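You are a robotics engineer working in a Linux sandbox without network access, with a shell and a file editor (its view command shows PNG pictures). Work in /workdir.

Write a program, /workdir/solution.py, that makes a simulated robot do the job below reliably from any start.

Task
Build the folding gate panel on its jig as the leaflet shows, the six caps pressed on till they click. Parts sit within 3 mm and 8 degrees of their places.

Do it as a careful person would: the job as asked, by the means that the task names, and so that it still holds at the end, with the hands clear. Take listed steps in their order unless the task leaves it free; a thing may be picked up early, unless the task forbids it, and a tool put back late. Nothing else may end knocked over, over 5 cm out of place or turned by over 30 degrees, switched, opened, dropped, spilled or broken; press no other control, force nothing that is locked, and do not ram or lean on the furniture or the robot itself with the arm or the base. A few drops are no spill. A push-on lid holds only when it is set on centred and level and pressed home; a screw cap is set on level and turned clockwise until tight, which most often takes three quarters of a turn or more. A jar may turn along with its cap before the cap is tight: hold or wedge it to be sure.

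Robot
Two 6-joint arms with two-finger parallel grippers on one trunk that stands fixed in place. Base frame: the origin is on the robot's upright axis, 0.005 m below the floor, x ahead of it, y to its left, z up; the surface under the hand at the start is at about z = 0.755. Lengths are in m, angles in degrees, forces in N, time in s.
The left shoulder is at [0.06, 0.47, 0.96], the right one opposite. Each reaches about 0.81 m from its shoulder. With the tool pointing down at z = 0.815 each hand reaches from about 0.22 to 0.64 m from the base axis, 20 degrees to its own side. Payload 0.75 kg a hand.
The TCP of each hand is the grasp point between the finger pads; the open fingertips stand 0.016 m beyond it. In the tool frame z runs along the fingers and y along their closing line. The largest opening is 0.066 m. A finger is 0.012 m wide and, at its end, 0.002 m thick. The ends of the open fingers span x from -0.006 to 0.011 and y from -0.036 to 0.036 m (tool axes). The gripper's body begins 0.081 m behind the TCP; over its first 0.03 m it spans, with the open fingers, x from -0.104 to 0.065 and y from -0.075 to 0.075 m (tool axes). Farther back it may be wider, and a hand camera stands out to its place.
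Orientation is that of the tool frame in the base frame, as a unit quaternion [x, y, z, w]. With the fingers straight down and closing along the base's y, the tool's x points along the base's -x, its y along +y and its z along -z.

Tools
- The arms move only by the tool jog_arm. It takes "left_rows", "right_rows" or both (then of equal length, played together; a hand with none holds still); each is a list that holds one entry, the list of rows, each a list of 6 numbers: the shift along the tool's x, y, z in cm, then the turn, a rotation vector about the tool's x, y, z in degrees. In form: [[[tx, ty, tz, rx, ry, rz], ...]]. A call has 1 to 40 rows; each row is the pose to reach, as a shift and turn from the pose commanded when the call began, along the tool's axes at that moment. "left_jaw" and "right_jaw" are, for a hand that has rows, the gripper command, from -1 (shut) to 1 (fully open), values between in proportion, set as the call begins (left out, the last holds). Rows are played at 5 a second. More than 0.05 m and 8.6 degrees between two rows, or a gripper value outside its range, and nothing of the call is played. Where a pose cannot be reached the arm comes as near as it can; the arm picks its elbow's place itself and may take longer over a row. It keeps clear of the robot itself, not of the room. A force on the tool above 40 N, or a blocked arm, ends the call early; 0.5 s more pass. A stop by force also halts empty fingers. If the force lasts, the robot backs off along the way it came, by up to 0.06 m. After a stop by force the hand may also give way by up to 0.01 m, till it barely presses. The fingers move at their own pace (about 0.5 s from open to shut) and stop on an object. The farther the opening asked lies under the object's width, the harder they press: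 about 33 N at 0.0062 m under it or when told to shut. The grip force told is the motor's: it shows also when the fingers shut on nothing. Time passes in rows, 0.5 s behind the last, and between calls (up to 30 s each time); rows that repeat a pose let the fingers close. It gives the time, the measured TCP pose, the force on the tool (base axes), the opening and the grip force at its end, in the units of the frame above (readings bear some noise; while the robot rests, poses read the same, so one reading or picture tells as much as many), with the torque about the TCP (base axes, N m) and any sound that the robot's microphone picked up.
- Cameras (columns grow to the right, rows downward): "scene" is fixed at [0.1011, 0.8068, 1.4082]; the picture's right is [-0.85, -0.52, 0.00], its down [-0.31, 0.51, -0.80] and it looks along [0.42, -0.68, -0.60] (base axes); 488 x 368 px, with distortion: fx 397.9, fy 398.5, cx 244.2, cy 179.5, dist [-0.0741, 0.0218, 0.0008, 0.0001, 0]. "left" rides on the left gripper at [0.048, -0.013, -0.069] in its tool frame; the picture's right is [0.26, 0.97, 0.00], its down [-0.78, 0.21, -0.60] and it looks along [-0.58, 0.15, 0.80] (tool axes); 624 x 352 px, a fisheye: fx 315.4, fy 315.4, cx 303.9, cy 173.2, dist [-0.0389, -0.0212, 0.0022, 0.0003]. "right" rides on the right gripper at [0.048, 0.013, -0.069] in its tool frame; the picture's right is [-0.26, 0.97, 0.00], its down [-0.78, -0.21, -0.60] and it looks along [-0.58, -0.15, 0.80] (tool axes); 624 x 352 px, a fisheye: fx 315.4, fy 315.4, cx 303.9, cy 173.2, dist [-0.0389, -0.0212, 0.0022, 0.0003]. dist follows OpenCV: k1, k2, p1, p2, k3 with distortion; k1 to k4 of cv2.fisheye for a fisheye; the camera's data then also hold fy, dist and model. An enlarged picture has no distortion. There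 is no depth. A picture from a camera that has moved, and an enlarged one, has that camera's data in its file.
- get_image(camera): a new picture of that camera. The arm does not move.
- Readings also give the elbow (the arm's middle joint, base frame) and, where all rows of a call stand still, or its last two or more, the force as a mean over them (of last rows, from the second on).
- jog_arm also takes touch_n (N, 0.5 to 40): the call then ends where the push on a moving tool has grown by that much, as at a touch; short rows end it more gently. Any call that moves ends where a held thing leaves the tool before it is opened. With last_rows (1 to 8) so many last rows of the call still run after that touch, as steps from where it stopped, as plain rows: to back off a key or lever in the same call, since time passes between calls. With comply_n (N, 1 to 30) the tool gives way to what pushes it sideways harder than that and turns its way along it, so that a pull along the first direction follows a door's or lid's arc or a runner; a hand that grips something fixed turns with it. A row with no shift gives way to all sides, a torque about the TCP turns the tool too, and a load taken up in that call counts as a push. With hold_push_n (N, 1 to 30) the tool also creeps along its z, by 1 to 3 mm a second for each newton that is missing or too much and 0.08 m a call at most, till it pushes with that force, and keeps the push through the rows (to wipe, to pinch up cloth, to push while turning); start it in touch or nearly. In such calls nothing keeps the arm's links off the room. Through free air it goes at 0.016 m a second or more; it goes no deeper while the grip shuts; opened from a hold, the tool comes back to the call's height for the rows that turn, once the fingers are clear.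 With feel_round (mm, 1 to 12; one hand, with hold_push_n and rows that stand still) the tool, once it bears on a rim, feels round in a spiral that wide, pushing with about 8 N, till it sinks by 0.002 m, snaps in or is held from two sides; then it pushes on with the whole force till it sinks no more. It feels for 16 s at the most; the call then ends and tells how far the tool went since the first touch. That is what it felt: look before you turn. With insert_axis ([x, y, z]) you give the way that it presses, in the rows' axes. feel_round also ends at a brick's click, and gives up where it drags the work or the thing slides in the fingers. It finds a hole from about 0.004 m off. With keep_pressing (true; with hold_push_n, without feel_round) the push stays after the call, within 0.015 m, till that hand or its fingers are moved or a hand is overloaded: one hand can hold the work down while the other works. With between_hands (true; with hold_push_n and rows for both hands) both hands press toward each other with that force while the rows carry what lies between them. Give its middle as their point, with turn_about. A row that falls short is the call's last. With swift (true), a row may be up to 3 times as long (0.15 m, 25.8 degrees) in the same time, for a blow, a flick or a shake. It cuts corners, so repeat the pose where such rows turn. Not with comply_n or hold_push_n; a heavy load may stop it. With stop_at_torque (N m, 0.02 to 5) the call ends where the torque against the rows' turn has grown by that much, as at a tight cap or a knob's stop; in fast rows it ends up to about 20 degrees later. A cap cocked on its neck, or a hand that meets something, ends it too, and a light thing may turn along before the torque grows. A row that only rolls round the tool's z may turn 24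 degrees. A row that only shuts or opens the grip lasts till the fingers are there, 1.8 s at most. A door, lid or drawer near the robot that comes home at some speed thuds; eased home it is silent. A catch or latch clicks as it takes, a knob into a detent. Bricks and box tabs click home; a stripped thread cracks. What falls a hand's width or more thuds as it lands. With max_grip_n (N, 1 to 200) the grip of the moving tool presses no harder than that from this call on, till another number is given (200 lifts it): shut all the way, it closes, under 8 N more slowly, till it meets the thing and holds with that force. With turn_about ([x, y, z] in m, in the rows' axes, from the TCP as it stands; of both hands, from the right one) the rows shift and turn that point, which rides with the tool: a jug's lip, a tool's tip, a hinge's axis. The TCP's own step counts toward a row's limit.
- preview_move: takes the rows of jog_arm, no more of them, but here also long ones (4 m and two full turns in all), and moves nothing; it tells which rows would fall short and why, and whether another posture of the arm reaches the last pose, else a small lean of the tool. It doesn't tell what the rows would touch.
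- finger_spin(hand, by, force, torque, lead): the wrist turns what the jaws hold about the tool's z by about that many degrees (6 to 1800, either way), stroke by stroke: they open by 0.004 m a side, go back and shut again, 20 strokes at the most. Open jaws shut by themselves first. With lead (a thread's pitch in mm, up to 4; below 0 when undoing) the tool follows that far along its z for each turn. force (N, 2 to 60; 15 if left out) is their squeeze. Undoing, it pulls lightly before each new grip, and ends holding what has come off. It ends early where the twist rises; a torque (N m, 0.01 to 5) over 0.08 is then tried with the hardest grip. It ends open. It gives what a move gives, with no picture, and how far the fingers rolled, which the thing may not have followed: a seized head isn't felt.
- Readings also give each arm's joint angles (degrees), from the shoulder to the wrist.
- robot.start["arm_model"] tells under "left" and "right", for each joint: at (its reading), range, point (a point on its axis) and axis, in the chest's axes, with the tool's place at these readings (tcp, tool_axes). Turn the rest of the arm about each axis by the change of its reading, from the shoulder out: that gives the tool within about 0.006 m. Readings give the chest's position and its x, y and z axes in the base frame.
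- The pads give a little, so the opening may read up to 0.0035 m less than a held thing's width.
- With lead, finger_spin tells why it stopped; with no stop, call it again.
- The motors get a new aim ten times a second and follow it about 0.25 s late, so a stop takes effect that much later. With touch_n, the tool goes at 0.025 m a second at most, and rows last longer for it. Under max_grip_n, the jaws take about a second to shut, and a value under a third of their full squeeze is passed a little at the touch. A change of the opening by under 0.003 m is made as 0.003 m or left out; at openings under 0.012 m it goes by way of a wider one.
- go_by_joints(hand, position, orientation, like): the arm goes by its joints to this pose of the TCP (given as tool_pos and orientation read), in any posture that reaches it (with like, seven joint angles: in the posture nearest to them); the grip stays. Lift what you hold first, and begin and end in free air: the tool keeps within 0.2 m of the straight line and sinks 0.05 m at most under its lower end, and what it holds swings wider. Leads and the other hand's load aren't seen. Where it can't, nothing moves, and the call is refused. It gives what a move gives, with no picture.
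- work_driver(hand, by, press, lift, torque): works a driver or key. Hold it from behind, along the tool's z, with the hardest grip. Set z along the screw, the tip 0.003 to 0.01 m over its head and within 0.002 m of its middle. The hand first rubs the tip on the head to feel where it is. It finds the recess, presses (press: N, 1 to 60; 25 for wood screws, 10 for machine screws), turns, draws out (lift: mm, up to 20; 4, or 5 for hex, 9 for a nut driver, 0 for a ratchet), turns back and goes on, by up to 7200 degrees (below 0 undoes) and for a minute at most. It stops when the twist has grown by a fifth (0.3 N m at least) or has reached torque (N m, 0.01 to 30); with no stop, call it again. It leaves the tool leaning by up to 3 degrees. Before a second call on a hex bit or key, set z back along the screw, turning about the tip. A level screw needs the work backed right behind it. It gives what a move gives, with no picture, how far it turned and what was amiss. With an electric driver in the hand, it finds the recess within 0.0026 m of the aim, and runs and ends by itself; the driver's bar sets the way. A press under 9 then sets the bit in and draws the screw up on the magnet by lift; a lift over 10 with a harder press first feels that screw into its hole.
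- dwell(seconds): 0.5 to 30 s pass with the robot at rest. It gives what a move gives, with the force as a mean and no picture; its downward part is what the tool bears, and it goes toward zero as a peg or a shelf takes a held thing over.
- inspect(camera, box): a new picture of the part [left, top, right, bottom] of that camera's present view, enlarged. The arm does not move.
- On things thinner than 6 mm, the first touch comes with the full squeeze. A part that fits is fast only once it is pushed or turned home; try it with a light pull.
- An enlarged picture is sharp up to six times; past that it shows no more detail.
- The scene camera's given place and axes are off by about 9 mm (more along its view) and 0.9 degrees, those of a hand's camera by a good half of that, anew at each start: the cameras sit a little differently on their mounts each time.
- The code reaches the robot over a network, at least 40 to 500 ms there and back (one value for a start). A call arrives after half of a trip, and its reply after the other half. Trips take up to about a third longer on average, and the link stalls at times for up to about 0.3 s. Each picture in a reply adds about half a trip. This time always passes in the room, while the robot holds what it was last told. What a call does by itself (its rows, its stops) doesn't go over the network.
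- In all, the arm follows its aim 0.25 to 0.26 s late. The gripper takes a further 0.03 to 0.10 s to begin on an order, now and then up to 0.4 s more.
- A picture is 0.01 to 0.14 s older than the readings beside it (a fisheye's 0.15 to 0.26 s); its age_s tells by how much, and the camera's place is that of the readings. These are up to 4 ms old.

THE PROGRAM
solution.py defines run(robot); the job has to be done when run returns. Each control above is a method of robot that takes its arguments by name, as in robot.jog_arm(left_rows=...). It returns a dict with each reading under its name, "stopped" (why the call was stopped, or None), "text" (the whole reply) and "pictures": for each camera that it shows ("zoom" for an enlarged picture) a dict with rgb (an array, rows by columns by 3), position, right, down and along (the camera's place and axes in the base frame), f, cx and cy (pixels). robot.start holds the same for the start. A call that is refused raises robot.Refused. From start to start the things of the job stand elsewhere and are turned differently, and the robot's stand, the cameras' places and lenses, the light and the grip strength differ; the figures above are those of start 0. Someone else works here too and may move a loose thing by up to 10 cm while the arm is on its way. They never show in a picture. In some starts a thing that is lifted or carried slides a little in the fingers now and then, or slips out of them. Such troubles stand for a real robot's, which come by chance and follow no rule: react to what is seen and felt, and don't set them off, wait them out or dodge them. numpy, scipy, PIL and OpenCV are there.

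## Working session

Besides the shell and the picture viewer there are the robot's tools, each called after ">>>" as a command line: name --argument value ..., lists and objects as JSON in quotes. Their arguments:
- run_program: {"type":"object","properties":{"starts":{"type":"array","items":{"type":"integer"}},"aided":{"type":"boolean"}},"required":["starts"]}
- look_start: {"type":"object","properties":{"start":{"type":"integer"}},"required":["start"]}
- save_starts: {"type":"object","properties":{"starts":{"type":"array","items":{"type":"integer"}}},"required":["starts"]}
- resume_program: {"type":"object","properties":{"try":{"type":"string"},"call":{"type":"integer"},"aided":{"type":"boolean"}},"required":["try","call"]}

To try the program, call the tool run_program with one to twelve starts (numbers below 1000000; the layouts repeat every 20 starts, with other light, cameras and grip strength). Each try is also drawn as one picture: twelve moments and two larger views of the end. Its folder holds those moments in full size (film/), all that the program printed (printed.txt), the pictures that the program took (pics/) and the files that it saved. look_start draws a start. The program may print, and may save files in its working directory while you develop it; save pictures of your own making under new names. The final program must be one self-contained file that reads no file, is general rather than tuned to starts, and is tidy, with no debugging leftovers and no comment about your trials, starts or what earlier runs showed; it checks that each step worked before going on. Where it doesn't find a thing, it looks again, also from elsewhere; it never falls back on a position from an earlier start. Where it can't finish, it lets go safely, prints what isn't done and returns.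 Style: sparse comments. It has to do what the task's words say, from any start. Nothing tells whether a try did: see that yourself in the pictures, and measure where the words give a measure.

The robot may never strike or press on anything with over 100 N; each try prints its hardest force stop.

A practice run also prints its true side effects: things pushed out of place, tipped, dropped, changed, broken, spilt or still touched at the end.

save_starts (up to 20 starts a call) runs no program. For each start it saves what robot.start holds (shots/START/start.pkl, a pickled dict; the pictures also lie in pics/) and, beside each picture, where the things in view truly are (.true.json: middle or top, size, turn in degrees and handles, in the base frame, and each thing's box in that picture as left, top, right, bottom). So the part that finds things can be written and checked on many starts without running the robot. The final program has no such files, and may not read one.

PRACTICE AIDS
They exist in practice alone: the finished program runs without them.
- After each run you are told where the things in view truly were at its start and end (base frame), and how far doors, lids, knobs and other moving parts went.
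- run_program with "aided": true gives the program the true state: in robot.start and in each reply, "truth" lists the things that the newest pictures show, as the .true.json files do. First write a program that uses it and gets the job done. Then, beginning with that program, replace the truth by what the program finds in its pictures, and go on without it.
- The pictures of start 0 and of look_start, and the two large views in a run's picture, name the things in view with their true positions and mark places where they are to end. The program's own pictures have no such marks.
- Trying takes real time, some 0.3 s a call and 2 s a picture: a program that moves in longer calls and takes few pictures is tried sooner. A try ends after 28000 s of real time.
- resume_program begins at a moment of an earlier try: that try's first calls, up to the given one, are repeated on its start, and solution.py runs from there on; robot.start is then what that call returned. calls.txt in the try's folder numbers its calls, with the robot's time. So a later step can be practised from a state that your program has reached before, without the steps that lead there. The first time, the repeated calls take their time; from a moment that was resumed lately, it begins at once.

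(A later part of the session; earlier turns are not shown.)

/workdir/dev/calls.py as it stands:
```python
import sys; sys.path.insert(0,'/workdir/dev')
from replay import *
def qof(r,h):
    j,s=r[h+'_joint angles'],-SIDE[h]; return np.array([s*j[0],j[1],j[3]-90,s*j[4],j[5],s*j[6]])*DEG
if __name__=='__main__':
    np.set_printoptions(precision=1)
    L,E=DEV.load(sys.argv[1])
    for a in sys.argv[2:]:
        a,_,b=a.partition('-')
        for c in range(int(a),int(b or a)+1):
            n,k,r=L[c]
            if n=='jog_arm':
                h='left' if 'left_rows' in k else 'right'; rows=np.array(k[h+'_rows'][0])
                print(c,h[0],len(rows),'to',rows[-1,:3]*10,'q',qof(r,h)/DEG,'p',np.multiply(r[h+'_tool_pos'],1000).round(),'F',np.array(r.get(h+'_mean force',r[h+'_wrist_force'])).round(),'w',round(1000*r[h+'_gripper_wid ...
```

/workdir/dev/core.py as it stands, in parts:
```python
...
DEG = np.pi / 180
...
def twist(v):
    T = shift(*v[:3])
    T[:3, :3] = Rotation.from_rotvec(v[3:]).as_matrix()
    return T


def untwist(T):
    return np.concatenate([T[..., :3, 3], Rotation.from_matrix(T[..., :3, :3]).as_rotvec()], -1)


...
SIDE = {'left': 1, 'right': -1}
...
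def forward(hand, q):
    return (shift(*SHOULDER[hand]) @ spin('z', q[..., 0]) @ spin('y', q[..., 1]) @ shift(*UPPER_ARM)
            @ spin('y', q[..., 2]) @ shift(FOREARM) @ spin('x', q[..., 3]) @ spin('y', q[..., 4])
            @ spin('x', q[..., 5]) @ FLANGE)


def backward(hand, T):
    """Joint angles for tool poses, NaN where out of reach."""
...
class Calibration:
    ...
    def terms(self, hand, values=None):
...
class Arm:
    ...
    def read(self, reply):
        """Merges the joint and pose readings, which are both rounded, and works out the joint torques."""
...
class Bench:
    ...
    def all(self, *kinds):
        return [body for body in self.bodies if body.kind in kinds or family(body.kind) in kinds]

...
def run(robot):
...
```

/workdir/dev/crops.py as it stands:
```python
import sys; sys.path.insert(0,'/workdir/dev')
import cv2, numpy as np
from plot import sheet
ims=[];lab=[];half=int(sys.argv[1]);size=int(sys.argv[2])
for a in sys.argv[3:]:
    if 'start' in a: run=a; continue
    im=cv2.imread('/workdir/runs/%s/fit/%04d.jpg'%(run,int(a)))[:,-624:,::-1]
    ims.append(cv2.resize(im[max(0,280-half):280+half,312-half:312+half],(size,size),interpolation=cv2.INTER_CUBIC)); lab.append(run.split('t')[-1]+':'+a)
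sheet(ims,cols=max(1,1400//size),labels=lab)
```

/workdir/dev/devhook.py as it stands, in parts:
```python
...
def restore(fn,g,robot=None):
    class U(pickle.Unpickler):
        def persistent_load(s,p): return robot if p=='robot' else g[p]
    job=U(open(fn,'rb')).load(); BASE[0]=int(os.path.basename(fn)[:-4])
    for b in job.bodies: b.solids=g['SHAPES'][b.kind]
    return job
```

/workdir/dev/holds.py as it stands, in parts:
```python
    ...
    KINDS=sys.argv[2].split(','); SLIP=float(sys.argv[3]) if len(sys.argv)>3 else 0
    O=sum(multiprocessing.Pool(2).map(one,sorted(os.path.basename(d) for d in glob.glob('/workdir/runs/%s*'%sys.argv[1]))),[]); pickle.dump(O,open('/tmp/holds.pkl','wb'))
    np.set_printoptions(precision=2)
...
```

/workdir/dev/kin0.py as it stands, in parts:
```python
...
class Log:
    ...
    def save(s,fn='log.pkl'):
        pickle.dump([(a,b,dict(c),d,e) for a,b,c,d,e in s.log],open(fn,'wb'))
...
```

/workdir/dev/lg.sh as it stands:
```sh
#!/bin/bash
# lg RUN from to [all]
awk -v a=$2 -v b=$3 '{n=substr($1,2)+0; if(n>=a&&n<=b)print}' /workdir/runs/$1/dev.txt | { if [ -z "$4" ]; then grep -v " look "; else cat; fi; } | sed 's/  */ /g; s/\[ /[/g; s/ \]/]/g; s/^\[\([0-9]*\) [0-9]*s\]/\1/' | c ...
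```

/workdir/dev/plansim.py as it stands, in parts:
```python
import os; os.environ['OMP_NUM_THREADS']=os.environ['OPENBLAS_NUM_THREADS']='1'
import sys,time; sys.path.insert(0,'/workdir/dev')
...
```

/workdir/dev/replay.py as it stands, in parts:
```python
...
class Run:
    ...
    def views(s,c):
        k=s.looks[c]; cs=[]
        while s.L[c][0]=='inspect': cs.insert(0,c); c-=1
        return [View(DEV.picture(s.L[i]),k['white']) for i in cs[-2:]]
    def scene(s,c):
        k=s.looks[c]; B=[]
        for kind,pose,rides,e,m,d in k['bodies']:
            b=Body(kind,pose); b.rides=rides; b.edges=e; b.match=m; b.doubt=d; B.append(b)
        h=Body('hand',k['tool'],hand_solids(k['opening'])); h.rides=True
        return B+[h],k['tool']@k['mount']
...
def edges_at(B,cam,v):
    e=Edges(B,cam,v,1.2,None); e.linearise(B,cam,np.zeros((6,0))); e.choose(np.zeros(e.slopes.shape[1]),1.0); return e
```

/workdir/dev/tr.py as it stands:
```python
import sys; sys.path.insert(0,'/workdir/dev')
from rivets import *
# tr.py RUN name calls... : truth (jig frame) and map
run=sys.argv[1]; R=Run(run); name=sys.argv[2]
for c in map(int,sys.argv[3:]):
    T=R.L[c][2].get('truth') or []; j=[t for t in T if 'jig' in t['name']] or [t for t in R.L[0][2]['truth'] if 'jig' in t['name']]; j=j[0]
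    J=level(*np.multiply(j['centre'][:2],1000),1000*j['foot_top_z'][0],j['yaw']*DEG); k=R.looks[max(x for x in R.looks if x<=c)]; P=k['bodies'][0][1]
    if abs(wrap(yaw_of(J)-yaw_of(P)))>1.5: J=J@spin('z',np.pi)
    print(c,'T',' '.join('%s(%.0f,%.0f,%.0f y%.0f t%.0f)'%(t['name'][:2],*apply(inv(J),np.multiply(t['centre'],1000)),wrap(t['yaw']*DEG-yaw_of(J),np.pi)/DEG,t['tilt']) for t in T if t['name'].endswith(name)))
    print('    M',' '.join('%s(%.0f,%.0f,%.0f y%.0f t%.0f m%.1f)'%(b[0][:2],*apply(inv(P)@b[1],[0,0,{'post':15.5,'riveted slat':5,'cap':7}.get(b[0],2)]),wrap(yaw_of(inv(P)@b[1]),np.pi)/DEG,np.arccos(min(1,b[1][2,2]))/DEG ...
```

View /tmp/l.png

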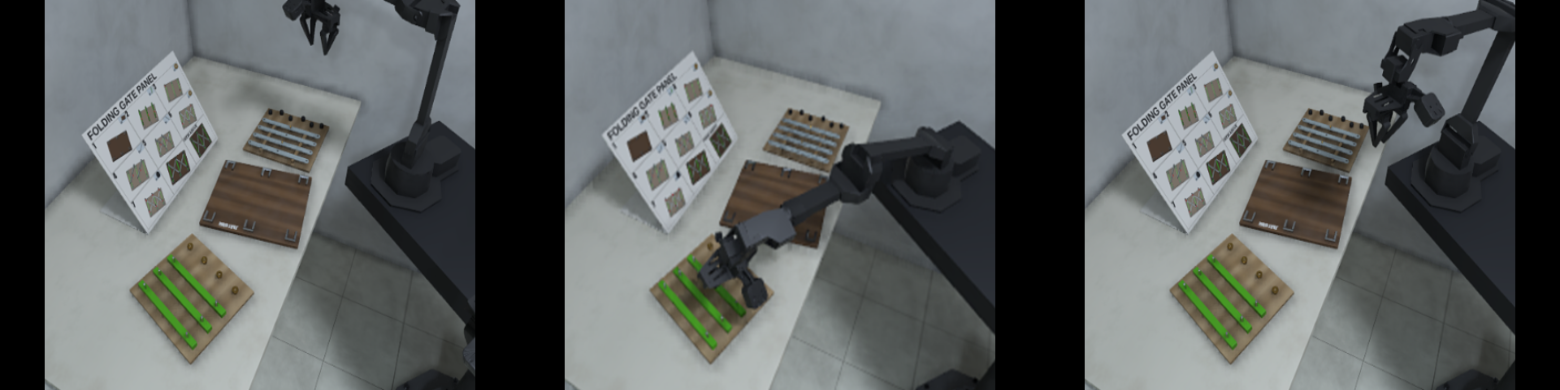

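```bash
cd /workdir && python dev/calls.py 020_start24 31-36; python - <<'E'
import sys,glob; sys.path.insert(0,'/workdir/dev')
import core; from core import *
np.set_printoptions(precision=1)
for d in sorted(glob.glob('/workdir/runs/020*')):
    f=max(glob.glob(d+'/cp/*'),key=lambda f:int(f.split('/')[-1][:-4])); j=DEV.restore(f,vars(core)); C=j.arms[0].calibration
    print(d[-7:],[C.terms(h)[1](np.array([0,55,-50,0,70,0])*DEG)[1:5]/DEG for h in SIDE],[a.friction.levels[:,1:3].ravel() for a in j.arms])
E
grep -n "TROUBLE\|STOPPED" runs/020_start20/dev.txt | head -14 | cut -d: -f2 | cut -c1-70; W=120 dev/lg.sh 020_start20 20 135 | grep -v "DOWN\|SETTLED" | awk '!/load/ || NR<12' | head -32
```

```text
31 r 9 to [-20.2   4.3  46.5] q [  1.7  68.2 -62.1 -23.9  67.6 -96.8] p [ 719. -525.  809.] F [-15.  -1.   2.] w 28 []
34 r 5 to [-1.4  5.1 -0.7] q [  1.9  66.4 -56.8 -24.6  66.1 -95.5] p [ 708. -525.  798.] F [ 5.  0. -2.] w 28 ['glide']
35 r 4 to [-2.1 -7.5  1.1] q [  2.   68.2 -66.6 -23.8  71.  -97.8] p [ 723. -523.  832.] F [-32.  -2.   5.] w 28 ['nudge']
start11 [array([-0.4,  0.3,  3. , -0.5]), array([ 0. ,  0. , -1.5,  0.9])] [array([-1.6, -1.1,  3.5,  1.5]), array([-1.7, -1. ,  3.3,  1.1])]
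start20 [array([ 0.4, -0.6,  2.3,  2.5]), array([ 0.4, -0.4, -0.8, -0.6])] [array([-1.6, -1.1,  3.1,  1.4]), array([-1.7, -1.1,  3.2,  1.3])]
start21 [array([0., 0., 0., 0.]), array([-0. ,  0.1,  2.7, -1. ])] [array([-1.6, -1. ,  3.1,  1.3]), array([-1.5, -1.2,  2.7,  1.5])]
start22 [array([-0.2,  0.3,  0.1,  0.3]), array([-0.8,  1. ,  2. , -2. ])] [array([-1.6, -0.8,  3.2,  1.1]), array([-1.7, -1. ,  3.3,  1.2])]
start24 [array([0., 0., 0., 0.]), array([ 0.1,  0.3, -1.3,  1.5])] [array([-1.6, -1.1,  2.9,  1.3]), array([-1.7, -1. ,  3.1,  0.7])]
start28 [array([-0.3, -0. , -1.8, -1.6]), array([-0.1, -0. , -3.3,  0.2])] [array([-1.5, -1.1,  2.8,  1.4]), array([-1.4, -1.1,  2.9,  1.4])]
start35 [array([-0.4,  0.2, -1.1, -1.4]), array([-0.1, -0.2,  2.9,  0.1])] [array([-1.7, -1. ,  3.1,  1.3]), array([-1.5, -1. ,  3.7,  1.7])]
start37 [array([-0.4, -0. , -4. ,  1.6]), array([-0.2,  0.1,  1.8, -0.2])] [array([-1.4, -1. ,  3.5,  1.1]), array([-1.4, -1.1,  3. ,  1.4])]
[162 228s] TROUBLE the post does not go on
[171 253s] TROUBLE the jig is not where it should be
[271 386s] STOPPED stopped in row 3 (left hand)
[272 388s] TROUBLE stopped in row 3 (left hand)
[319 452s] TROUBLE the left arm cannot reach there
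[352 497s] TROUBLE the jig is not where it should be
[360 511s] TROUBLE the jig is not where it should be
[660 882s] TROUBLE the spacer does not lie as it should
[865 1215s] TROUBLE the jig is not where it should be
[1363 1959s] TROUBLE the cap did not click
[1376 1978s] TROUBLE the cap did not click
[1379 1980s] TROUBLE the cap is not where it should be
[1555 2237s] TROUBLE the cap lies another way round
[1555 2237s] TROUBLE no arm can bring a cap to its place
23 fingers 1.0 93 [-1.39 -6.52 0.15] [142. 150. 146.]
23 jig [(np.float64(0.95), 480), (np.float64(0.44), 491), (np.float64(0.55), 376), (np.float64(0.06), 490)]
33 PLAN post left tilt 35 off -12 cost 4.06 
36 part 0.98 0.74/301 w 50 [0.08 -0.3 0. 0. 0. -0.01]
39 retry 0.83 0.42 0.85 0.51 1 [1.14 0.66 -0.06]
39 part 0.83 0.42/291 w 28 [0.29 0.69 0. 0. 0. -0.02]
42 TAKE miss [0.32 0.59 0.39] push -2.36
46 load 0.87 0.80/199 w 16 [0.36 -0.29 0.63 -0.21 -0.95 0.03]
50 load 0.94 0.80/188 w 16 [0.13 0.04 0.1 -0.04 -0.09 0.02]
50 guides
53 load 0.95 0.76/198 w 16 [-0.38 0.09 -0.36 -0.08 0.1 0.02]
66 SEEN [0.42 -0.96 -2.27 0.04 -0.94 -7.25]
81 SEEN [2.64 0.01 -0.31 0.36 -0.21 -2.54]
95 retry 0.93 0.32 0.97 0.58 1 [-0.03 0.13 -0.19]
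95 SEEN [2.29 -4.38 -3.14 0.85 -4.52 -0.83]
107 SEEN [0.36 -1.38 -4.33 0.35 -1.36 -1.59]
125 SEEN [0.47 -2.85 -1.83 5.36 -2.27 -2.15]
```

```bash
cd /workdir && python dev/calls.py 020_start24 28-28; python dev/calls.py 020_start20 51-64 | cut -c1-120; python - <<'E'
import sys,glob,re,collections; sys.path.insert(0,'/workdir/dev')
from replay import *
from calls import qof
C=collections.Counter(); ex={}
for d in sorted(glob.glob('/workdir/runs/020*')):
    R=Run(d.split('/')[-1])
    for i,(n,k,r) in enumerate(R.L):
        if n=='jog_arm' and r:
            for l in r['text'].split('\n'):
                if not re.match(r'(left|right)_|time_s|chest',l): key=re.sub(r'[-\d.]+','#',l)[:110]; C[key]+=1; ex.setdefault(key,[]).append((d[-2:],i))
for k,v in C.most_common(8): print(v,k,ex[k][:4])
E
```

```text
28 r 7 to [49.8 34.3 87.1] q [  1.7  61.6 -58.9 -23.2  70.9 -98.1] p [ 711. -525.  860.] F [-22.  -1.  -0.] w 50 []
51 l 8 to [-30.3  11.5  38.2] q [ -26.    63.4  -47.4  -36.8   51.7 -102. ] p [619.  92. 804.] F [ 6. -2.  2.] w 16 []
54 l 5 to [ 0.8 -4.5 -3.3] q [ -26.    63.4  -47.9  -36.5   52.3 -101.1] p [619.  93. 806.] F [-22.  10.   2.] w 16 ['gl
55 l 5 to [ 2.1 -2.7  0.4] q [ -26.    63.8  -48.5  -36.5   52.  -102.1] p [621.  92. 806.] F [-20.   9.   3.] w 16 ['gl
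56 l 3 to [ 0.8  0.7 -3. ] q [ -26.    63.8  -48.3  -36.7   51.9 -101.9] p [620.  92. 804.] F [ 7. -3. -1.] w 16 ['nudge
57 l 3 to [-0.5 -2.5 -3.1] q [ -25.7   63.8  -48.2  -36.7   52.3 -101.9] p [621.  96. 804.] F [-6.  2. -2.] w 16 ['nudge
58 l 3 to [1.9 3.  4.8] q [ -25.8   63.9  -48.3  -36.7   52.1 -101.9] p [621.  94. 804.] F [ 7. -3. -1.] w 16 ['nudge']
59 l 5 to [-7.9  7.1  6.5] q [ -25.9   63.9  -47.8  -36.4   52.2 -101.8] p [619.  95. 800.] F [-1.  1.  1.] w 16 ['glide
60 l 4 to [ 5.1 -2.7 -1.9] q [ -26.1   64.5  -49.6  -35.7   53.3 -102.9] p [619.  92. 802.] F [-23.  10.   2.] w 16 ['nu
61 l 3 to [ 1.3 -1.8 -2.1] q [ -26.1   64.7  -50.5  -35.5   54.  -103.1] p [619.  92. 804.] F [-23.  10.   2.] w 16 ['nu
62 l 3 to [-0.4 -0.2 -0.4] q [ -26.1   64.7  -50.5  -35.5   54.  -103.2] p [619.  92. 804.] F [-17.   8.   1.] w 16 ['nu
63 l 3 to [-4.6 -1.3  3.1] q [ -26.1   65.8  -51.7  -35.5   54.3 -103.1] p [621.  91. 799.] F [-23.  10.   2.] w 16 []
64 l 3 to [-1.1  2.6  2.6] q [ -26.1   65.9  -51.3  -35.7   53.8 -102.9] p [620.  92. 796.] F [10. -4.  1.] w 16 []
2128 right joints allow a turn about the tool's z of: [#, #] [('11', 3), ('11', 5), ('11', 9), ('11', 12)]
1753 left joints allow a turn about the tool's z of: [#, #] [('11', 4), ('11', 15), ('11', 17), ('11', 21)]
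868 stops so far: #, the hardest at # N [('20', 271), ('20', 273), ('20', 274), ('20', 277)]
13 heard: snap [('20', 1221), ('20', 1295), ('20', 1445), ('20', 1491)]
3 stopped in row # (left hand): the held thing left the tool; the commanded pose is now the measured one [('11', 569), ('22', 113), ('35', 129)]
1 stopped in row # (left hand): the force on the tool passed its limit at # N (the readings are from after the s [('20', 271)]
1 stopped in row # (right hand): the force on the tool passed its limit at # N (the readings are from after the  [('24', 35)]
```

```bash
cd /workdir && cat dev/plot.py | head -30; cat > /tmp/t.py <<'E'
import sys,glob; sys.path.insert(0,'/workdir/dev')
from replay import *
import core,pickle
D=[]
for d in sorted(glob.glob('/workdir/runs/020*')+glob.glob('/workdir/runs/019_start[0245]')):
    R=Run(d.split('/')[-1]); f=max(glob.glob(d+'/cp/*'),key=lambda f:int(f.split('/')[-1][:-4])); j=DEV.restore(f,vars(core)); A={a.hand:a for a in j.arms}; prev={}
    for i,(n,k,r) in enumerate(R.L):
        if n!='jog_arm' or not r: continue
        h='left' if 'left_rows' in k else 'right'; a=A[h]; a.read(r); row=np.array(k[h+'_rows'][0][-1])*np.r_[[10]*3,[DEG]*3]
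        if h in prev and not r['stopped']:
            q0,c0,t0=prev[h]; sent=backward(h,forward(h,c0)@twist(row)); D.append(np.r_[norm(row[3:])>1e-4,norm(row[:3]),a.q/DEG,(a.command-sent)/DEG,a.torque,untwist(inv(forward(h,sent))@forward(h,a.command))] if np.isfinite(sent).all() else np.full(26,np.nan))
        prev[h]=a.q,a.command,a.torque
D=np.array(D); np.save('/tmp/cmd.npy',D); np.set_printoptions(precision=2)
for lo,hi in((-70,-50),(-50,-42),(-42,-34),(-34,-20),(-20,0),(0,30),(30,90)):
    for rot in(0,1):
        X=D[(D[:,4]>lo)&(D[:,4]<=hi)&(D[:,0]==rot)&(D[:,1]<25)]; print(lo,rot,len(X),'dq',X[:,8:14].std(0),'dtool',X[:,20:23].std(0),X[:,23:].std(0)/DEG,'tau',np.percentile(X[:,15],[3,97]),np.percentile(X[:,16],[3,97]))
E
python /tmp/t.py
```

```text
import numpy as np, cv2
def plots(P,fn,cols=3,W=460,H=300):
    out=np.full((H*((len(P)+cols-1)//cols),W*cols,3),255,np.uint8)
    C=[(200,0,0),(0,0,220),(0,150,0),(150,0,150),(0,140,200),(90,90,90)]
    for i,(title,S) in enumerate(P):
        im=out[H*(i//cols):H*(i//cols+1),W*(i%cols):W*(i%cols+1)]
        X=np.concatenate([s[0] for s in S]);Y=np.concatenate([s[1] for s in S])
        x0,x1,y0,y1=X.min(),X.max()+1e-9,Y.min(),Y.max()+1e-9
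        f=lambda x,y:(int(50+(x-x0)/(x1-x0)*(W-60)),int(H-22-(y-y0)/(y1-y0)*(H-44)))
        for t in np.linspace(0,1,5):
            x=x0+t*(x1-x0);y=y0+t*(y1-y0)
            cv2.line(im,f(x,y0),f(x,y1),(225,)*3);cv2.line(im,f(x0,y),f(x1,y),(225,)*3)
            cv2.putText(im,'%.3g'%x,(f(x,y0)[0]-22,H-6),0,.38,(0,0,0));cv2.putText(im,'%.3g'%y,(2,f(x0,y)[1]+4),0,.38,(0,0,0))
        cv2.putText(im,title,(60,14),0,.45,(0,0,0))
        for k,s in enumerate(S):
            p=[f(x,y) for x,y in zip(s[0],s[1])]
            for a in p: cv2.circle(im,a,2,C[k%6],-1)
            if len(s)<3:
                for a,b in zip(p,p[1:]): cv2.line(im,a,b,C[k%6],1,cv2.LINE_AA)
    cv2.imwrite(fn,out)
def sheet(ims,fn='/tmp/l.png',cols=3,scale=1.0,labels=None):
    ims=[cv2.resize(i,None,fx=scale,fy=scale,interpolation=cv2.INTER_AREA if scale<1 else cv2.INTER_CUBIC) for i in ims]
    ims=[np.dstack([i]*3) if i.ndim==2 else i for i in ims]
    H=max(i.shape[0] for i in ims);W=max(i.shape[1] for i in ims)
    out=np.zeros((H*((len(ims)+cols-1)//cols),W*min(cols,len(ims)),3),np.uint8)
    for k,i in enumerate(ims):
        y,x=H*(k//cols),W*(k%cols); out[y:y+i.shape[0],x:x+i.shape[1]]=i[...,::-1]
        if labels is not None: cv2.putText(out,str(labels[k]),(x+3,y+16),0,.55,(0,255,255),1,cv2.LINE_AA)
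    cv2.imwrite(fn,out)
-70 0 160 dq [0.14 0.34 0.51 0.18 0.31 0.25] dtool [2.64 1.94 2.81] [0.36 0.29 0.28] tau [-2.6  0.3] [-1.39  1.03]
-70 1 97 dq [0.17 0.62 1.12 0.3  0.74 0.44] dtool [2.86 2.56 3.55] [0.59 0.48 0.4 ] tau [-2.44  3.83] [-1.04  1.61]
-50 0 236 dq [0.2  0.32 0.34 0.24 0.24 0.26] dtool [3.34 2.25 2.51] [0.25 0.35 0.3 ] tau [-2.67  3.82] [-1.1   1.44]
-50 1 110 dq [0.27 0.28 0.57 0.45 0.45 0.49] dtool [2.5  2.88 2.1 ] [0.39 0.36 0.36] tau [-11.93   4.77] [-6.73  1.66]
-42 0 205 dq [0.21 0.28 0.32 0.22 0.27 0.24] dtool [2.79 2.31 2.31] [0.23 0.32 0.3 ] tau [-2.97  3.79] [-2.01  1.47]
-42 1 73 dq [0.24 0.37 0.58 0.35 0.56 0.29] dtool [2.88 2.55 2.97] [0.25 0.42 0.31] tau [-8.08  4.07] [-4.22  1.65]
-34 0 689 dq [0.15 0.29 0.26 0.21 0.22 0.22] dtool [2.39 1.58 2.56] [0.27 0.28 0.3 ] tau [-2.94  3.69] [-1.34  1.63]
-34 1 272 dq [0.16 0.27 0.46 0.35 0.43 0.33] dtool [2.15 1.74 2.56] [0.34 0.33 0.33] tau [-11.3    4.27] [-6.24  1.71]
-20 0 780 dq [0.15 0.24 0.24 0.25 0.21 0.24] dtool [2.16 1.53 2.07] [0.24 0.27 0.32] tau [-3.16  3.45] [-1.48  1.7 ]
-20 1 327 dq [0.17 0.24 0.36 0.33 0.34 0.37] dtool [1.59 1.62 2.36] [0.28 0.36 0.33] tau [-10.08   4.04] [-4.72  1.9 ]
0 0 591 dq [0.14 0.21 0.2  0.28 0.19 0.28] dtool [1.73 1.24 1.69] [0.22 0.26 0.3 ] tau [-2.46  2.89] [-1.35  1.71]
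0 1 220 dq [0.15 0.19 0.32 0.44 0.3  0.45] dtool [1.47 1.37 1.25] [0.23 0.24 0.31] tau [-1.82  3.78] [-1.55  1.78]
30 0 78 dq [0.15 0.21 0.22 0.47 0.2  0.43] dtool [1.33 1.19 1.15] [0.25 0.25 0.31] tau [-3.32  2.03] [-1.32  1.72]
30 1 25 dq [0.14 0.16 0.2  0.39 0.23 0.37] dtool [1.12 0.76 0.72] [0.19 0.21 0.3 ] tau [-1.23  2.71] [-1.12  1.64]
```

```bash
cd /workdir && cat > dev/ins.py <<'E'
import sys,glob,re,numpy as np
# ins.py RUNPREFIX : attempts per insertion, by kind
from collections import defaultdict
A=defaultdict(list); F=defaultdict(list)
def vec(l): return np.array(re.findall(r'-?\d+\.?\d*',l[l.index('[',2):l.index(']',l.index('[',2))]),float)
for d in sorted(g for p in sys.argv[1].split(',') for g in glob.glob('/workdir/runs/%s*'%p)):
    n=0
    for l in open(d+'/dev.txt'):
        if ' PLAN ' in l: kind=l.split()[3]; n=0
        if 'SETTLED' in l: s=vec(l); dn=[]
        if ' DOWN ' in l and kind!='press': dn.append((vec(l),float(l.split()[-1])))
        if 'SEEN' in l:
            n+=1; v=vec(l)
            if v[2::3].max()>=-2.3 and dn: F[kind].append('%s:%s set %s dn %s p%.0f seen %s'%(d.split('t')[-1],l.split()[0][1:],s.round(1),dn[-1][0].round(1),dn[-1][1],v.round(1)))
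        if ' PUT ' in l and n or 'not go on' in l: A[kind].append(n); n=0
for k,v in A.items(): print(k,np.bincount(v)[1:])
if len(sys.argv)>2: print('\n'.join(re.sub(r' +',' ',x).replace('[ ','[').replace(' ]',']') for x in F[sys.argv[2]][:int(sys.argv[3])]))
E
python dev/ins.py 020 post 22; python dev/tr.py 020_start20 post 66 81 95 107 | grep -o "^[0-9]* T\|^ *M\|[a-z]*(1[0-9][0-9],[^)]*)" | tr '\n' ' '
```

```text
post [10  8  1  0  1  2  1]
spacer [18  5]
riveted [36  2]
plain [9 1 1 1]
cap [12  4  1]
11:125 set [-1.6 0.2 -1.1 -1.7 0.4 -1.5] dn [0.9 -2.1 2.3 0.7 -1. 2.2] p-0 seen [0.7 -2.5 -0.3 0.2 -0.6 -5.2]
11:135 set [0.1 -0.4 0.1 -0.2 0.6 -0.6] dn [0.3 -2.1 3.6 0.4 -2.7 3.] p4 seen [0.4 -2. -2. 0.4 -2.2 -1.1]
11:146 set [0.7 0. 0.9 0.6 0.4 -1.] dn [0.3 -0.6 4.3 0.1 0.2 2.1] p4 seen [0.6 -1.2 -1.4 0.2 0.8 -1.2]
11:160 set [-0.4 0.6 0.5 -0.1 -0.9 0.1] dn [0.9 -0.4 0.6 1.4 -2.7 2.8] p1 seen [0.8 -0.4 -5.3 1.2 -2.8 0.6]
11:174 set [-0.2 -0.5 0.8 -0.1 -0.7 -1.] dn [0.3 -1.2 4.3 0.2 -0.8 2.2] p4 seen [0.4 -1.2 -1.2 0.2 -0.2 -2.]
11:220 set [0.4 -0.4 0.8 0.4 -0.6 1.1] dn [0.2 -0.6 1.4 0.1 -0.1 1.5] p2 seen [0.2 -0.7 -5.1 0.1 -0.4 -1.9]
20:66 set [-0.1 -0.6 1.1 -0.9 -0.7 -1.6] dn [0.9 -0.6 1.3 -0. -0.7 -1.4] p-2 seen [0.4 -1. -2.3 0. -0.9 -7.2]
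20:81 set [1.1 -0.4 -0.5 -1. -0.6 -1.2] dn [1.3 0.6 4.2 -0.3 0.4 3.4] p3 seen [2.6 0. -0.3 0.4 -0.2 -2.5]
20:95 set [0.8 0.3 1.8 0.1 0.2 1.] dn [1.2 -3.2 3.5 0.2 -3.3 3.2] p0 seen [2.3 -4.4 -3.1 0.8 -4.5 -0.8]
20:107 set [0.4 -0.5 0.7 -0.5 -0.6 1.] dn [-0.4 -2.1 0.9 -1. -2.2 2.] p1 seen [0.4 -1.4 -4.3 0.4 -1.4 -1.6]
20:125 set [-1. 1.6 -7. 0. 1.7 -6.5] dn [1.5 -2.4 1.9 3.6 -2.1 4.] p2 seen [0.5 -2.8 -1.8 5.4 -2.3 -2.2]
20:143 set [0.5 0.4 -6.8 -0.6 0.3 -6.3] dn [0.6 -0.6 2.3 -0.6 -0.7 3.2] p-0 seen [1.6 -0.4 -5. -1.4 -0.6 0.8]
20:161 set [-0.2 -0. -1.9 0.2 0. -2.2] dn [1.2 -0.6 2.4 0.4 -0.7 2.8] p2 seen [0.5 -1.4 -3.1 1.5 -1.3 -1.2]
20:214 set [-0.4 2.1 -4.2 -0.9 2. -3.1] dn [1.1 -2.6 2.7 1.6 -2.5 0.2] p1 seen [1.8 -2.6 -0.7 1. -2.7 -5.3]
20:228 set [-0.3 0.1 -1.4 -0.2 0.1 0.3] dn [0.8 -1.1 2. 1. -1.1 3.] p2 seen [1. -1.3 -0.6 1.5 -1.3 -2.8]
20:242 set [0. 0.6 0.1 -1. 0.5 1.1] dn [1.2 -0.4 1.7 1. -0.4 1.6] p-1 seen [0.1 -0.3 0.1 1. -0.3 -6.2]
20:259 set [0.3 -0.2 -0.2 -0.6 -0.3 1.1] dn [-0. 0.2 0.4 -0.3 0.1 2.1] p1 seen [-1.3 -0. 0.4 0.3 0. -6.6]
20:318 set [-0.4 -0.2 -0.1 -0.1 -0.1 -0.3] dn [0.7 -1. 3.7 1.1 -0.9 4.9] p5 seen [0.4 4.5 -8. -3.6 6.3 21.8]
20:395 set [0.5 0. -0.7 0.9 0.1 -0.7] dn [0. -1.2 2.6 0.2 -1.2 2.1] p-2 seen [0.4 -0.9 -2. 0. -0.9 -3.3]
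20:443 set [0.4 -0.3 -1.4 -0. -0.4 1.2] dn [0.6 -1.7 1.2 1. -1.7 3.4] p1 seen [1.2 -1.3 -5.9 0.2 -1.5 0.8]
20:453 set [-0.2 0.2 -1.3 -0.6 0.1 -1.2] dn [0.9 -0.6 2.9 0.3 -0.7 1.6] p4 seen [1. -0. -5.9 -0.1 -0.2 0.7]
20:471 set [-1.3 0.6 -1.7 -2.2 0.5 -1.7] dn [1.9 0.4 3.2 0.1 0.2 1.1] p5 seen [1.8 1.1 -5.9 -0.1 0.8 0.8]
66 T ga(123,0,32 y0 t5)     M po(124,-1,32 y-0 t4 m0.9) 81 T ga(124,-2,35 y-1 t6)     M po(125,-2,35 y-1 t4 m0.9) 95 T ga(123,-8,35 y0 t6)     M po(124,-9,35 y-0 t4 m0.9) 107 T ga(124,-3,33 y0 t5)     M po(125,-2,34 y0 t3 m1.0) 
```

```bash
cd /workdir && python dev/calls.py 020_start20 266-271 | cut -c1-125; W=105 dev/lg.sh 020_start20 1335 1380 | grep -v "part \|retry" | awk '!/PRESS/ || ++n%3==1'; python dev/tr.py 020_start20 cap 1349 1366 | grep -o "^[0-9]* T\|^ *M\|[a-z]*(1[0-9][0-9],-[0-9][0-9],[^)]*)" | tr '\n' ' '
```

```text
266 l 5 to [-0.9  1.2  3.5] q [ -27.5   67.3  -57.1  -27.1   59.5 -112.6] p [616.  93. 799.] F [ 3. -1. -1.] w 16 ['glide']
267 l 5 to [-0.6  3.1  0.5] q [ -27.5   67.7  -58.6  -27.    61.3 -112.7] p [614.  92. 802.] F [-13.   6.   2.] w 16 ['glide'
268 l 5 to [ 2.9 -3.1 -2.3] q [ -27.5   67.6  -57.4  -27.3   59.6 -112.6] p [616.  92. 797.] F [ 25. -12.  -2.] w 16 ['glide'
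269 l 5 to [-2.1  1.7  0.2] q [ -27.4   67.1  -56.7  -27.3   59.8 -112. ] p [614.  93. 798.] F [ 4. -2. -3.] w 16 ['glide']
270 l 5 to [-0.7  0.1  2.4] q [ -27.3   67.4  -57.9  -27.3   61.  -113.2] p [614.  93. 802.] F [-13.   7.   1.] w 16 ['glide'
271 l 3 to [ 0.8 -3.4 -2. ] q [ -27.4   67.7  -61.3  -26.9   63.1 -114.1] p [618.  90. 817.] F [-33.  17.   6.] w 16 ['nudge'
1338 PUT 0.81/119 [-0.39 0.57 0.]
1338 DONE cap ((1, -1),)
1338 PLAN press right tilt 45 cost 1.4
1353 DOWN 0.0 [-0.36 3.35 0.5] push 0.28
1354 DOWN -2.5 [0.14 3.28 0.13] push -1.76
1355 PRESS [0.02 0.07 -0.24] [6.39, 6.77, 6.07]
1358 PRESS [-1.77 -0.95 -1.36] [6.55, 6.84, 18.35]
1361 PRESS [-1.82 -1.67 -1.55] [15.1, 14.04, 31.03]
1363 TROUBLE the cap did not click
1363 PLAN press right tilt 45 cost 1.4
1369 DOWN 0.0 [0.52 0.85 0.94] push -0.12
1370 DOWN -2.5 [1.49 1.23 0.81] push -0.44
1373 PRESS [-0.26 -0.22 -0.92] [5.82, 4.96, 17.39]
1376 TROUBLE the cap did not click
1376 PLAN press right tilt 45 cost 1.4
1379 TROUBLE the cap is not where it should be
1349 T pr(125,-85,44 y-75 t0)     M ca(124,-85,46 y-6 t0 m0.9) 1366 T pr(125,-86,44 y-74 t0)     M ca(124,-85,46 y-6 t0 m0.9) 
```

```bash
cd /workdir && python dev/calls.py 020_start20 1369-1376 | cut -c1-110;  W=80 dev/lg.sh 020_start20 1371 1375; grep "PLAN press\|SOUND" runs/020_start20/dev.txt | cut -c1-50 | tr '\n' ';'; python dev/tr.py 020_start20 cap 1338 | head -1; python dev/crops.py 130 330 020_start20 1338 1349 1366 1379
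```

```text
1369 r 3 to [-2.   1.1  3.8] q [  41.1   62.9  -47.6  -14.5   32.8 -161.6] p [619. -18. 819.] F [-16. -15.   3
1370 r 3 to [-4.4 -0.7  1.7] q [  41.1   62.9  -47.3  -15.    32.  -161. ] p [620. -18. 819.] F [6. 5. 3.] w 0
1371 r 4 to [-12.8   0.4   6.5] q [  41.    62.9  -47.2  -14.6   31.7 -161.3] p [620. -18. 818.] F [7. 7. 8.] 
1372 r 4 to [-12.7   0.4   6.6] q [  41.1   62.9  -47.2  -15.    31.8 -160.9] p [620. -18. 818.] F [-8. -8. 14
1373 r 4 to [-12.7   0.5   6.7] q [  41.1   62.9  -47.2  -15.    31.9 -160.5] p [620. -18. 818.] F [ 6.  5. 17
1374 r 4 to [-12.6   0.5   6.7] q [  41.7   63.1  -46.8  -14.7   31.8 -161.1] p [613. -13. 813.] F [ 5.  7. 21
1375 r 8 to [ 48.9  -1.5 -29.9] q [  41.6   63.1  -47.   -14.5   31.8 -161.5] p [614. -14. 815.] F [-0.  2.  3
1376 r 7 to [ 51.6  -4.6 -49.5] q [  41.6   58.8  -47.3  -13.6   36.3 -162.5] p [614. -16. 860.] F [ 1.  1. -7
1371 PRESS [0.13 0.14 -0.4] [7.37, 6.56, 8.03]
1372 PRESS [-0.13 0.02 -0.71] [-8.27, -7.52, 13.58]
1373 PRESS [-0.26 -0.22 -0.92] [5.82, 4.96, 17.39]
1374 PRESS [-6.69 5.06 -5.76] [5.29, 7.24, 20.86]
[1212 1730s] PLAN press left tilt 20 cost 0.3;[1221 1743s] SOUND heard snap;[1286 1842s] PLAN press left tilt 20 cost 0.4;[1295 1854s] SOUND heard snap;[1338 1921s] PLAN press right tilt 45 cost 1.4;[1363 1959s] PLAN press right tilt 45 cost 1.4;[1376 1978s] PLAN press right tilt 45 cost 1.4;[1433 2055s] PLAN press right tilt 35 cost 0.6;[1445 2073s] SOUND heard snap;[1480 2120s] PLAN press right tilt 20 cost 0.4;[1491 2135s] SOUND heard snap;[1540 2205s] PLAN press right tilt 20 cost 0.3;[1549 2219s] SOUND heard snap;1338 T pr(124,86,43 y69 t0) pr(-0,84,43 y52 t0) pr(125,-85,44 y-75 t0) pr(56,-384,18 y-32 t0)[ WARN:0@0.018] global loadsave.cpp:275 findDecoder imread_('/workdir/runs/020_start20/fit/1349.jpg'):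 can't open/read file: check file path/integrity
Traceback (most recent call last):
  File "/workdir/dev/crops.py", line 7, in <module>
    im=cv2.imread('/workdir/runs/%s/fit/%04d.jpg'%(run,int(a)))[:,-624:,::-1]
       ~~~~~~~~~~~~~~~~~~~~~~~~~~~~~~~~~~~~~~~~~~~~~~~~~~~~~~~~^^^^^^^^^^^^^^
TypeError: 'NoneType' object is not subscriptable
```

View /tmp/l.png

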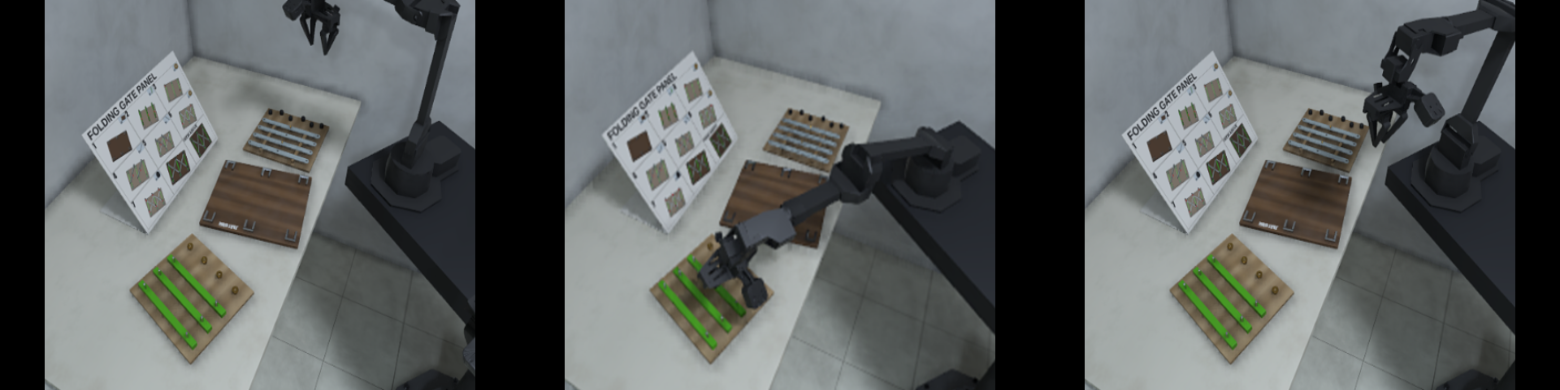

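```bash
cd /workdir && sed -i "s|    im=cv2.imread('/workdir/runs/%s/fit/%04d.jpg'%(run,int(a)))|    import os; a=str(max(int(f[:4]) for f in os.listdir('/workdir/runs/%s/fit'%run) if int(f[:4])<=int(a))); im=cv2.imread('/workdir/runs/%s/fit/%04d.jpg'%(run,int(a)))|" dev/crops.py && for s in 22 28; do grep -B3 "another way\|cap does not lie" runs/020_start$s/dev.txt | grep "retry\|PUT" | sed 's/  */ /g' | cut -c1-90; done; python dev/crops.py 100 250 020_start20 1338 1366 1379 660 020_start22 $(grep "another way" runs/020_start22/dev.txt | grep -o "^.[0-9]*" | tr -d '[') 020_start28 748 $(grep "another way" runs/020_start28/dev.txt | grep -o "^.[0-9]*" | tr -d '[') && echo ok
```

```text
[638 1128s] retry 0.73 0.60 0.97 0.73 8 [ 2.18 3.12 -17.15]
[748 1065s] PUT 0.48/100 [0.48 0.18 0. ]
[756 1081s] retry 0.62 0.42 0.71 0.62 3 [-0.4 0.57 -7.35]
[845 1193s] retry 0.72 0.56 0.86 0.8 14 [ -2.49 -2.82 -17.15]
[892 1254s] retry 0.75 0.65 0.87 0.87 25 [ 2.54 0.6 10.65]
ok
```

View /tmp/l.png

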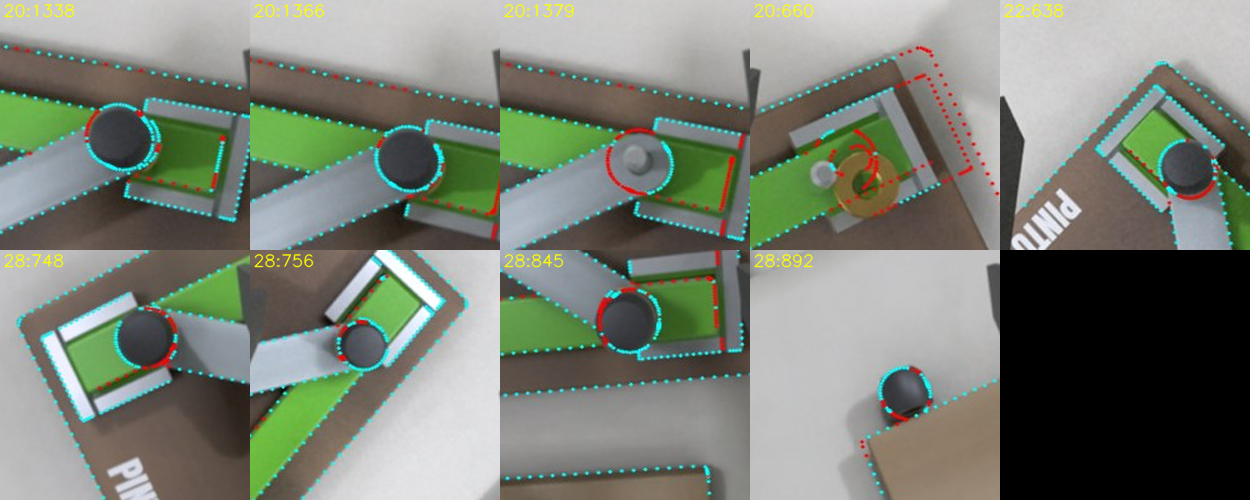

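```bash
cd /workdir && cat > /tmp/t.py <<'E'
import os; os.environ['OMP_NUM_THREADS']=os.environ['OPENBLAS_NUM_THREADS']='1'
import sys,glob,multiprocessing,pickle; sys.path.insert(0,'/workdir/dev')
from replay import *
def one(run):
    R=Run(run); out=[]
    for c in sorted(R.looks):
        B,cam=R.scene(c); N=[];F=[];J=[]
        for v in R.views(c):
            try: e=edges_at(B,cam,v)
            except Exception: continue
            m=~np.array([b.rides for b in B])[e.owner]; N.append(e.normal[m]);F.append(e.found[m]); J.append(e.owner[m]==0)
        if not N: continue
        N,F,J=map(np.concatenate,(N,F,J))
        w=lambda N,F:np.linalg.eigvals(inv(N.T@N+10*np.eye(2))@(N[F].T@N[F]+5*np.eye(2))).real.min()
        out.append((run[9:],c,len(F),F.mean() if len(F) else 0,w(N,F),w(N[J],F[J]),J.sum()))
    return out
O=sum(multiprocessing.Pool(2).map(one,[d.split('/')[-1] for d in glob.glob('/workdir/runs/020*')]),[])
print(len(O),np.percentile([o[4] for o in O],[1,2,5,20,50]),np.percentile([o[5] for o in O if o[6]>150],[1,2,5,20,50]))
print(' '.join('%s:%d %d/%.2f/%.2f/%.2f'%o[:6] for o in O if o[4]<.45 and o[0]!='35')[:1500])
E
python /tmp/t.py; W=110 dev/lg.sh 020_start20 630 660 all | grep look
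```

```text
1172 [0.2  0.27 0.37 0.6  0.72] [0.08 0.08 0.12 0.56 0.77]
20:53 349/0.53/0.31/0.86 20:66 282/0.60/0.39/0.84 20:70 328/0.55/0.35/0.83 20:81 412/0.51/0.37/0.71 20:85 386/0.53/0.37/0.72 20:95 472/0.49/0.36/0.76 20:99 434/0.47/0.31/0.34 20:147 299/0.54/0.42/0.11 20:161 281/0.48/0.31/0.08 20:179 1028/0.52/0.44/0.06 20:232 305/0.58/0.43/0.08 20:242 278/0.52/0.43/0.08 20:246 266/0.50/0.40/0.08 20:259 250/0.47/0.28/0.08 20:263 265/0.38/0.19/0.08 20:279 331/0.49/0.32/0.07 20:310 369/0.56/0.27/0.08 20:318 384/0.57/0.35/0.11 20:323 453/0.55/0.37/0.12 20:337 732/0.57/0.43/0.38 20:352 517/0.24/0.21/0.24 20:356 532/0.31/0.26/0.21 20:365 954/0.60/0.41/0.63 20:423 892/0.61/0.35/0.35 20:429 663/0.52/0.27/0.49 20:433 330/0.55/0.06/0.09 20:436 257/0.58/0.15/0.11 20:443 176/0.74/0.21/0.18 20:447 171/0.78/0.23/0.22 20:453 177/0.72/0.16/0.15 20:457 279/0.52/0.15/0.11 20:471 188/0.71/0.16/0.15 20:475 292/0.52/0.11/0.16 20:483 206/0.63/0.15/0.13 20:487 290/0.50/0.14/0.17 20:493 222/0.63/0.21/0.23 20:499 764/0.59/0.04/0.08 20:516 571/0.49/0.32/0.09 20:519 374/0.59/0.34/0.09 20:527 342/0.63/0.37/0.15 20:531 344/0.57/0.26/0.11 20:545 345/0.61/0.31/0.15 20:549 372/0.57/0.20/0.13 20:563 336/0.62/0.23/0.15 20:567 374/0.58/0.19/0.13 20:577 335/0.60/0.18/0.13 20:581 355/0.59/0.27/0.12 20:595 358/0.62/0.31/0.16 20:599 359/0.58/0.27/0.10 20:612 335/0.61/0.24/0.19 20:618 937/0.59/0.31/0.08 20:623 583/0.49/0.36/0.63 20:626 487/0.50/0.34/0.65 20:633 459/0.46/0.27/0.70 20:665 1140/0.54/0.36/0.04 20:668 1219/0.52/0.35/0.04 20:672 1049/0.53/0.36/0.23 20:729 500/0.46/0.43/
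633 look l reach 5 match 226/457 cam [0.18 -0.11 0.09 -0.12 0.02 0.09]
637 look l reach 4 match 852/1084 cam [-1.37 6.15 0.11 -0.26 0.5 -0.57]
640 look l reach 3 match 626/826 cam [-1.95 2.75 -0.32 0.38 0.16 -0.37]
654 look l reach 3 match 627/868 cam [0. 0.36 -0.31 0.05 -0.03 -0.01]
660 look l reach 4 match 772/1072 cam [-0.14 0.25 0.43 0.04 0.11 0.01]
```

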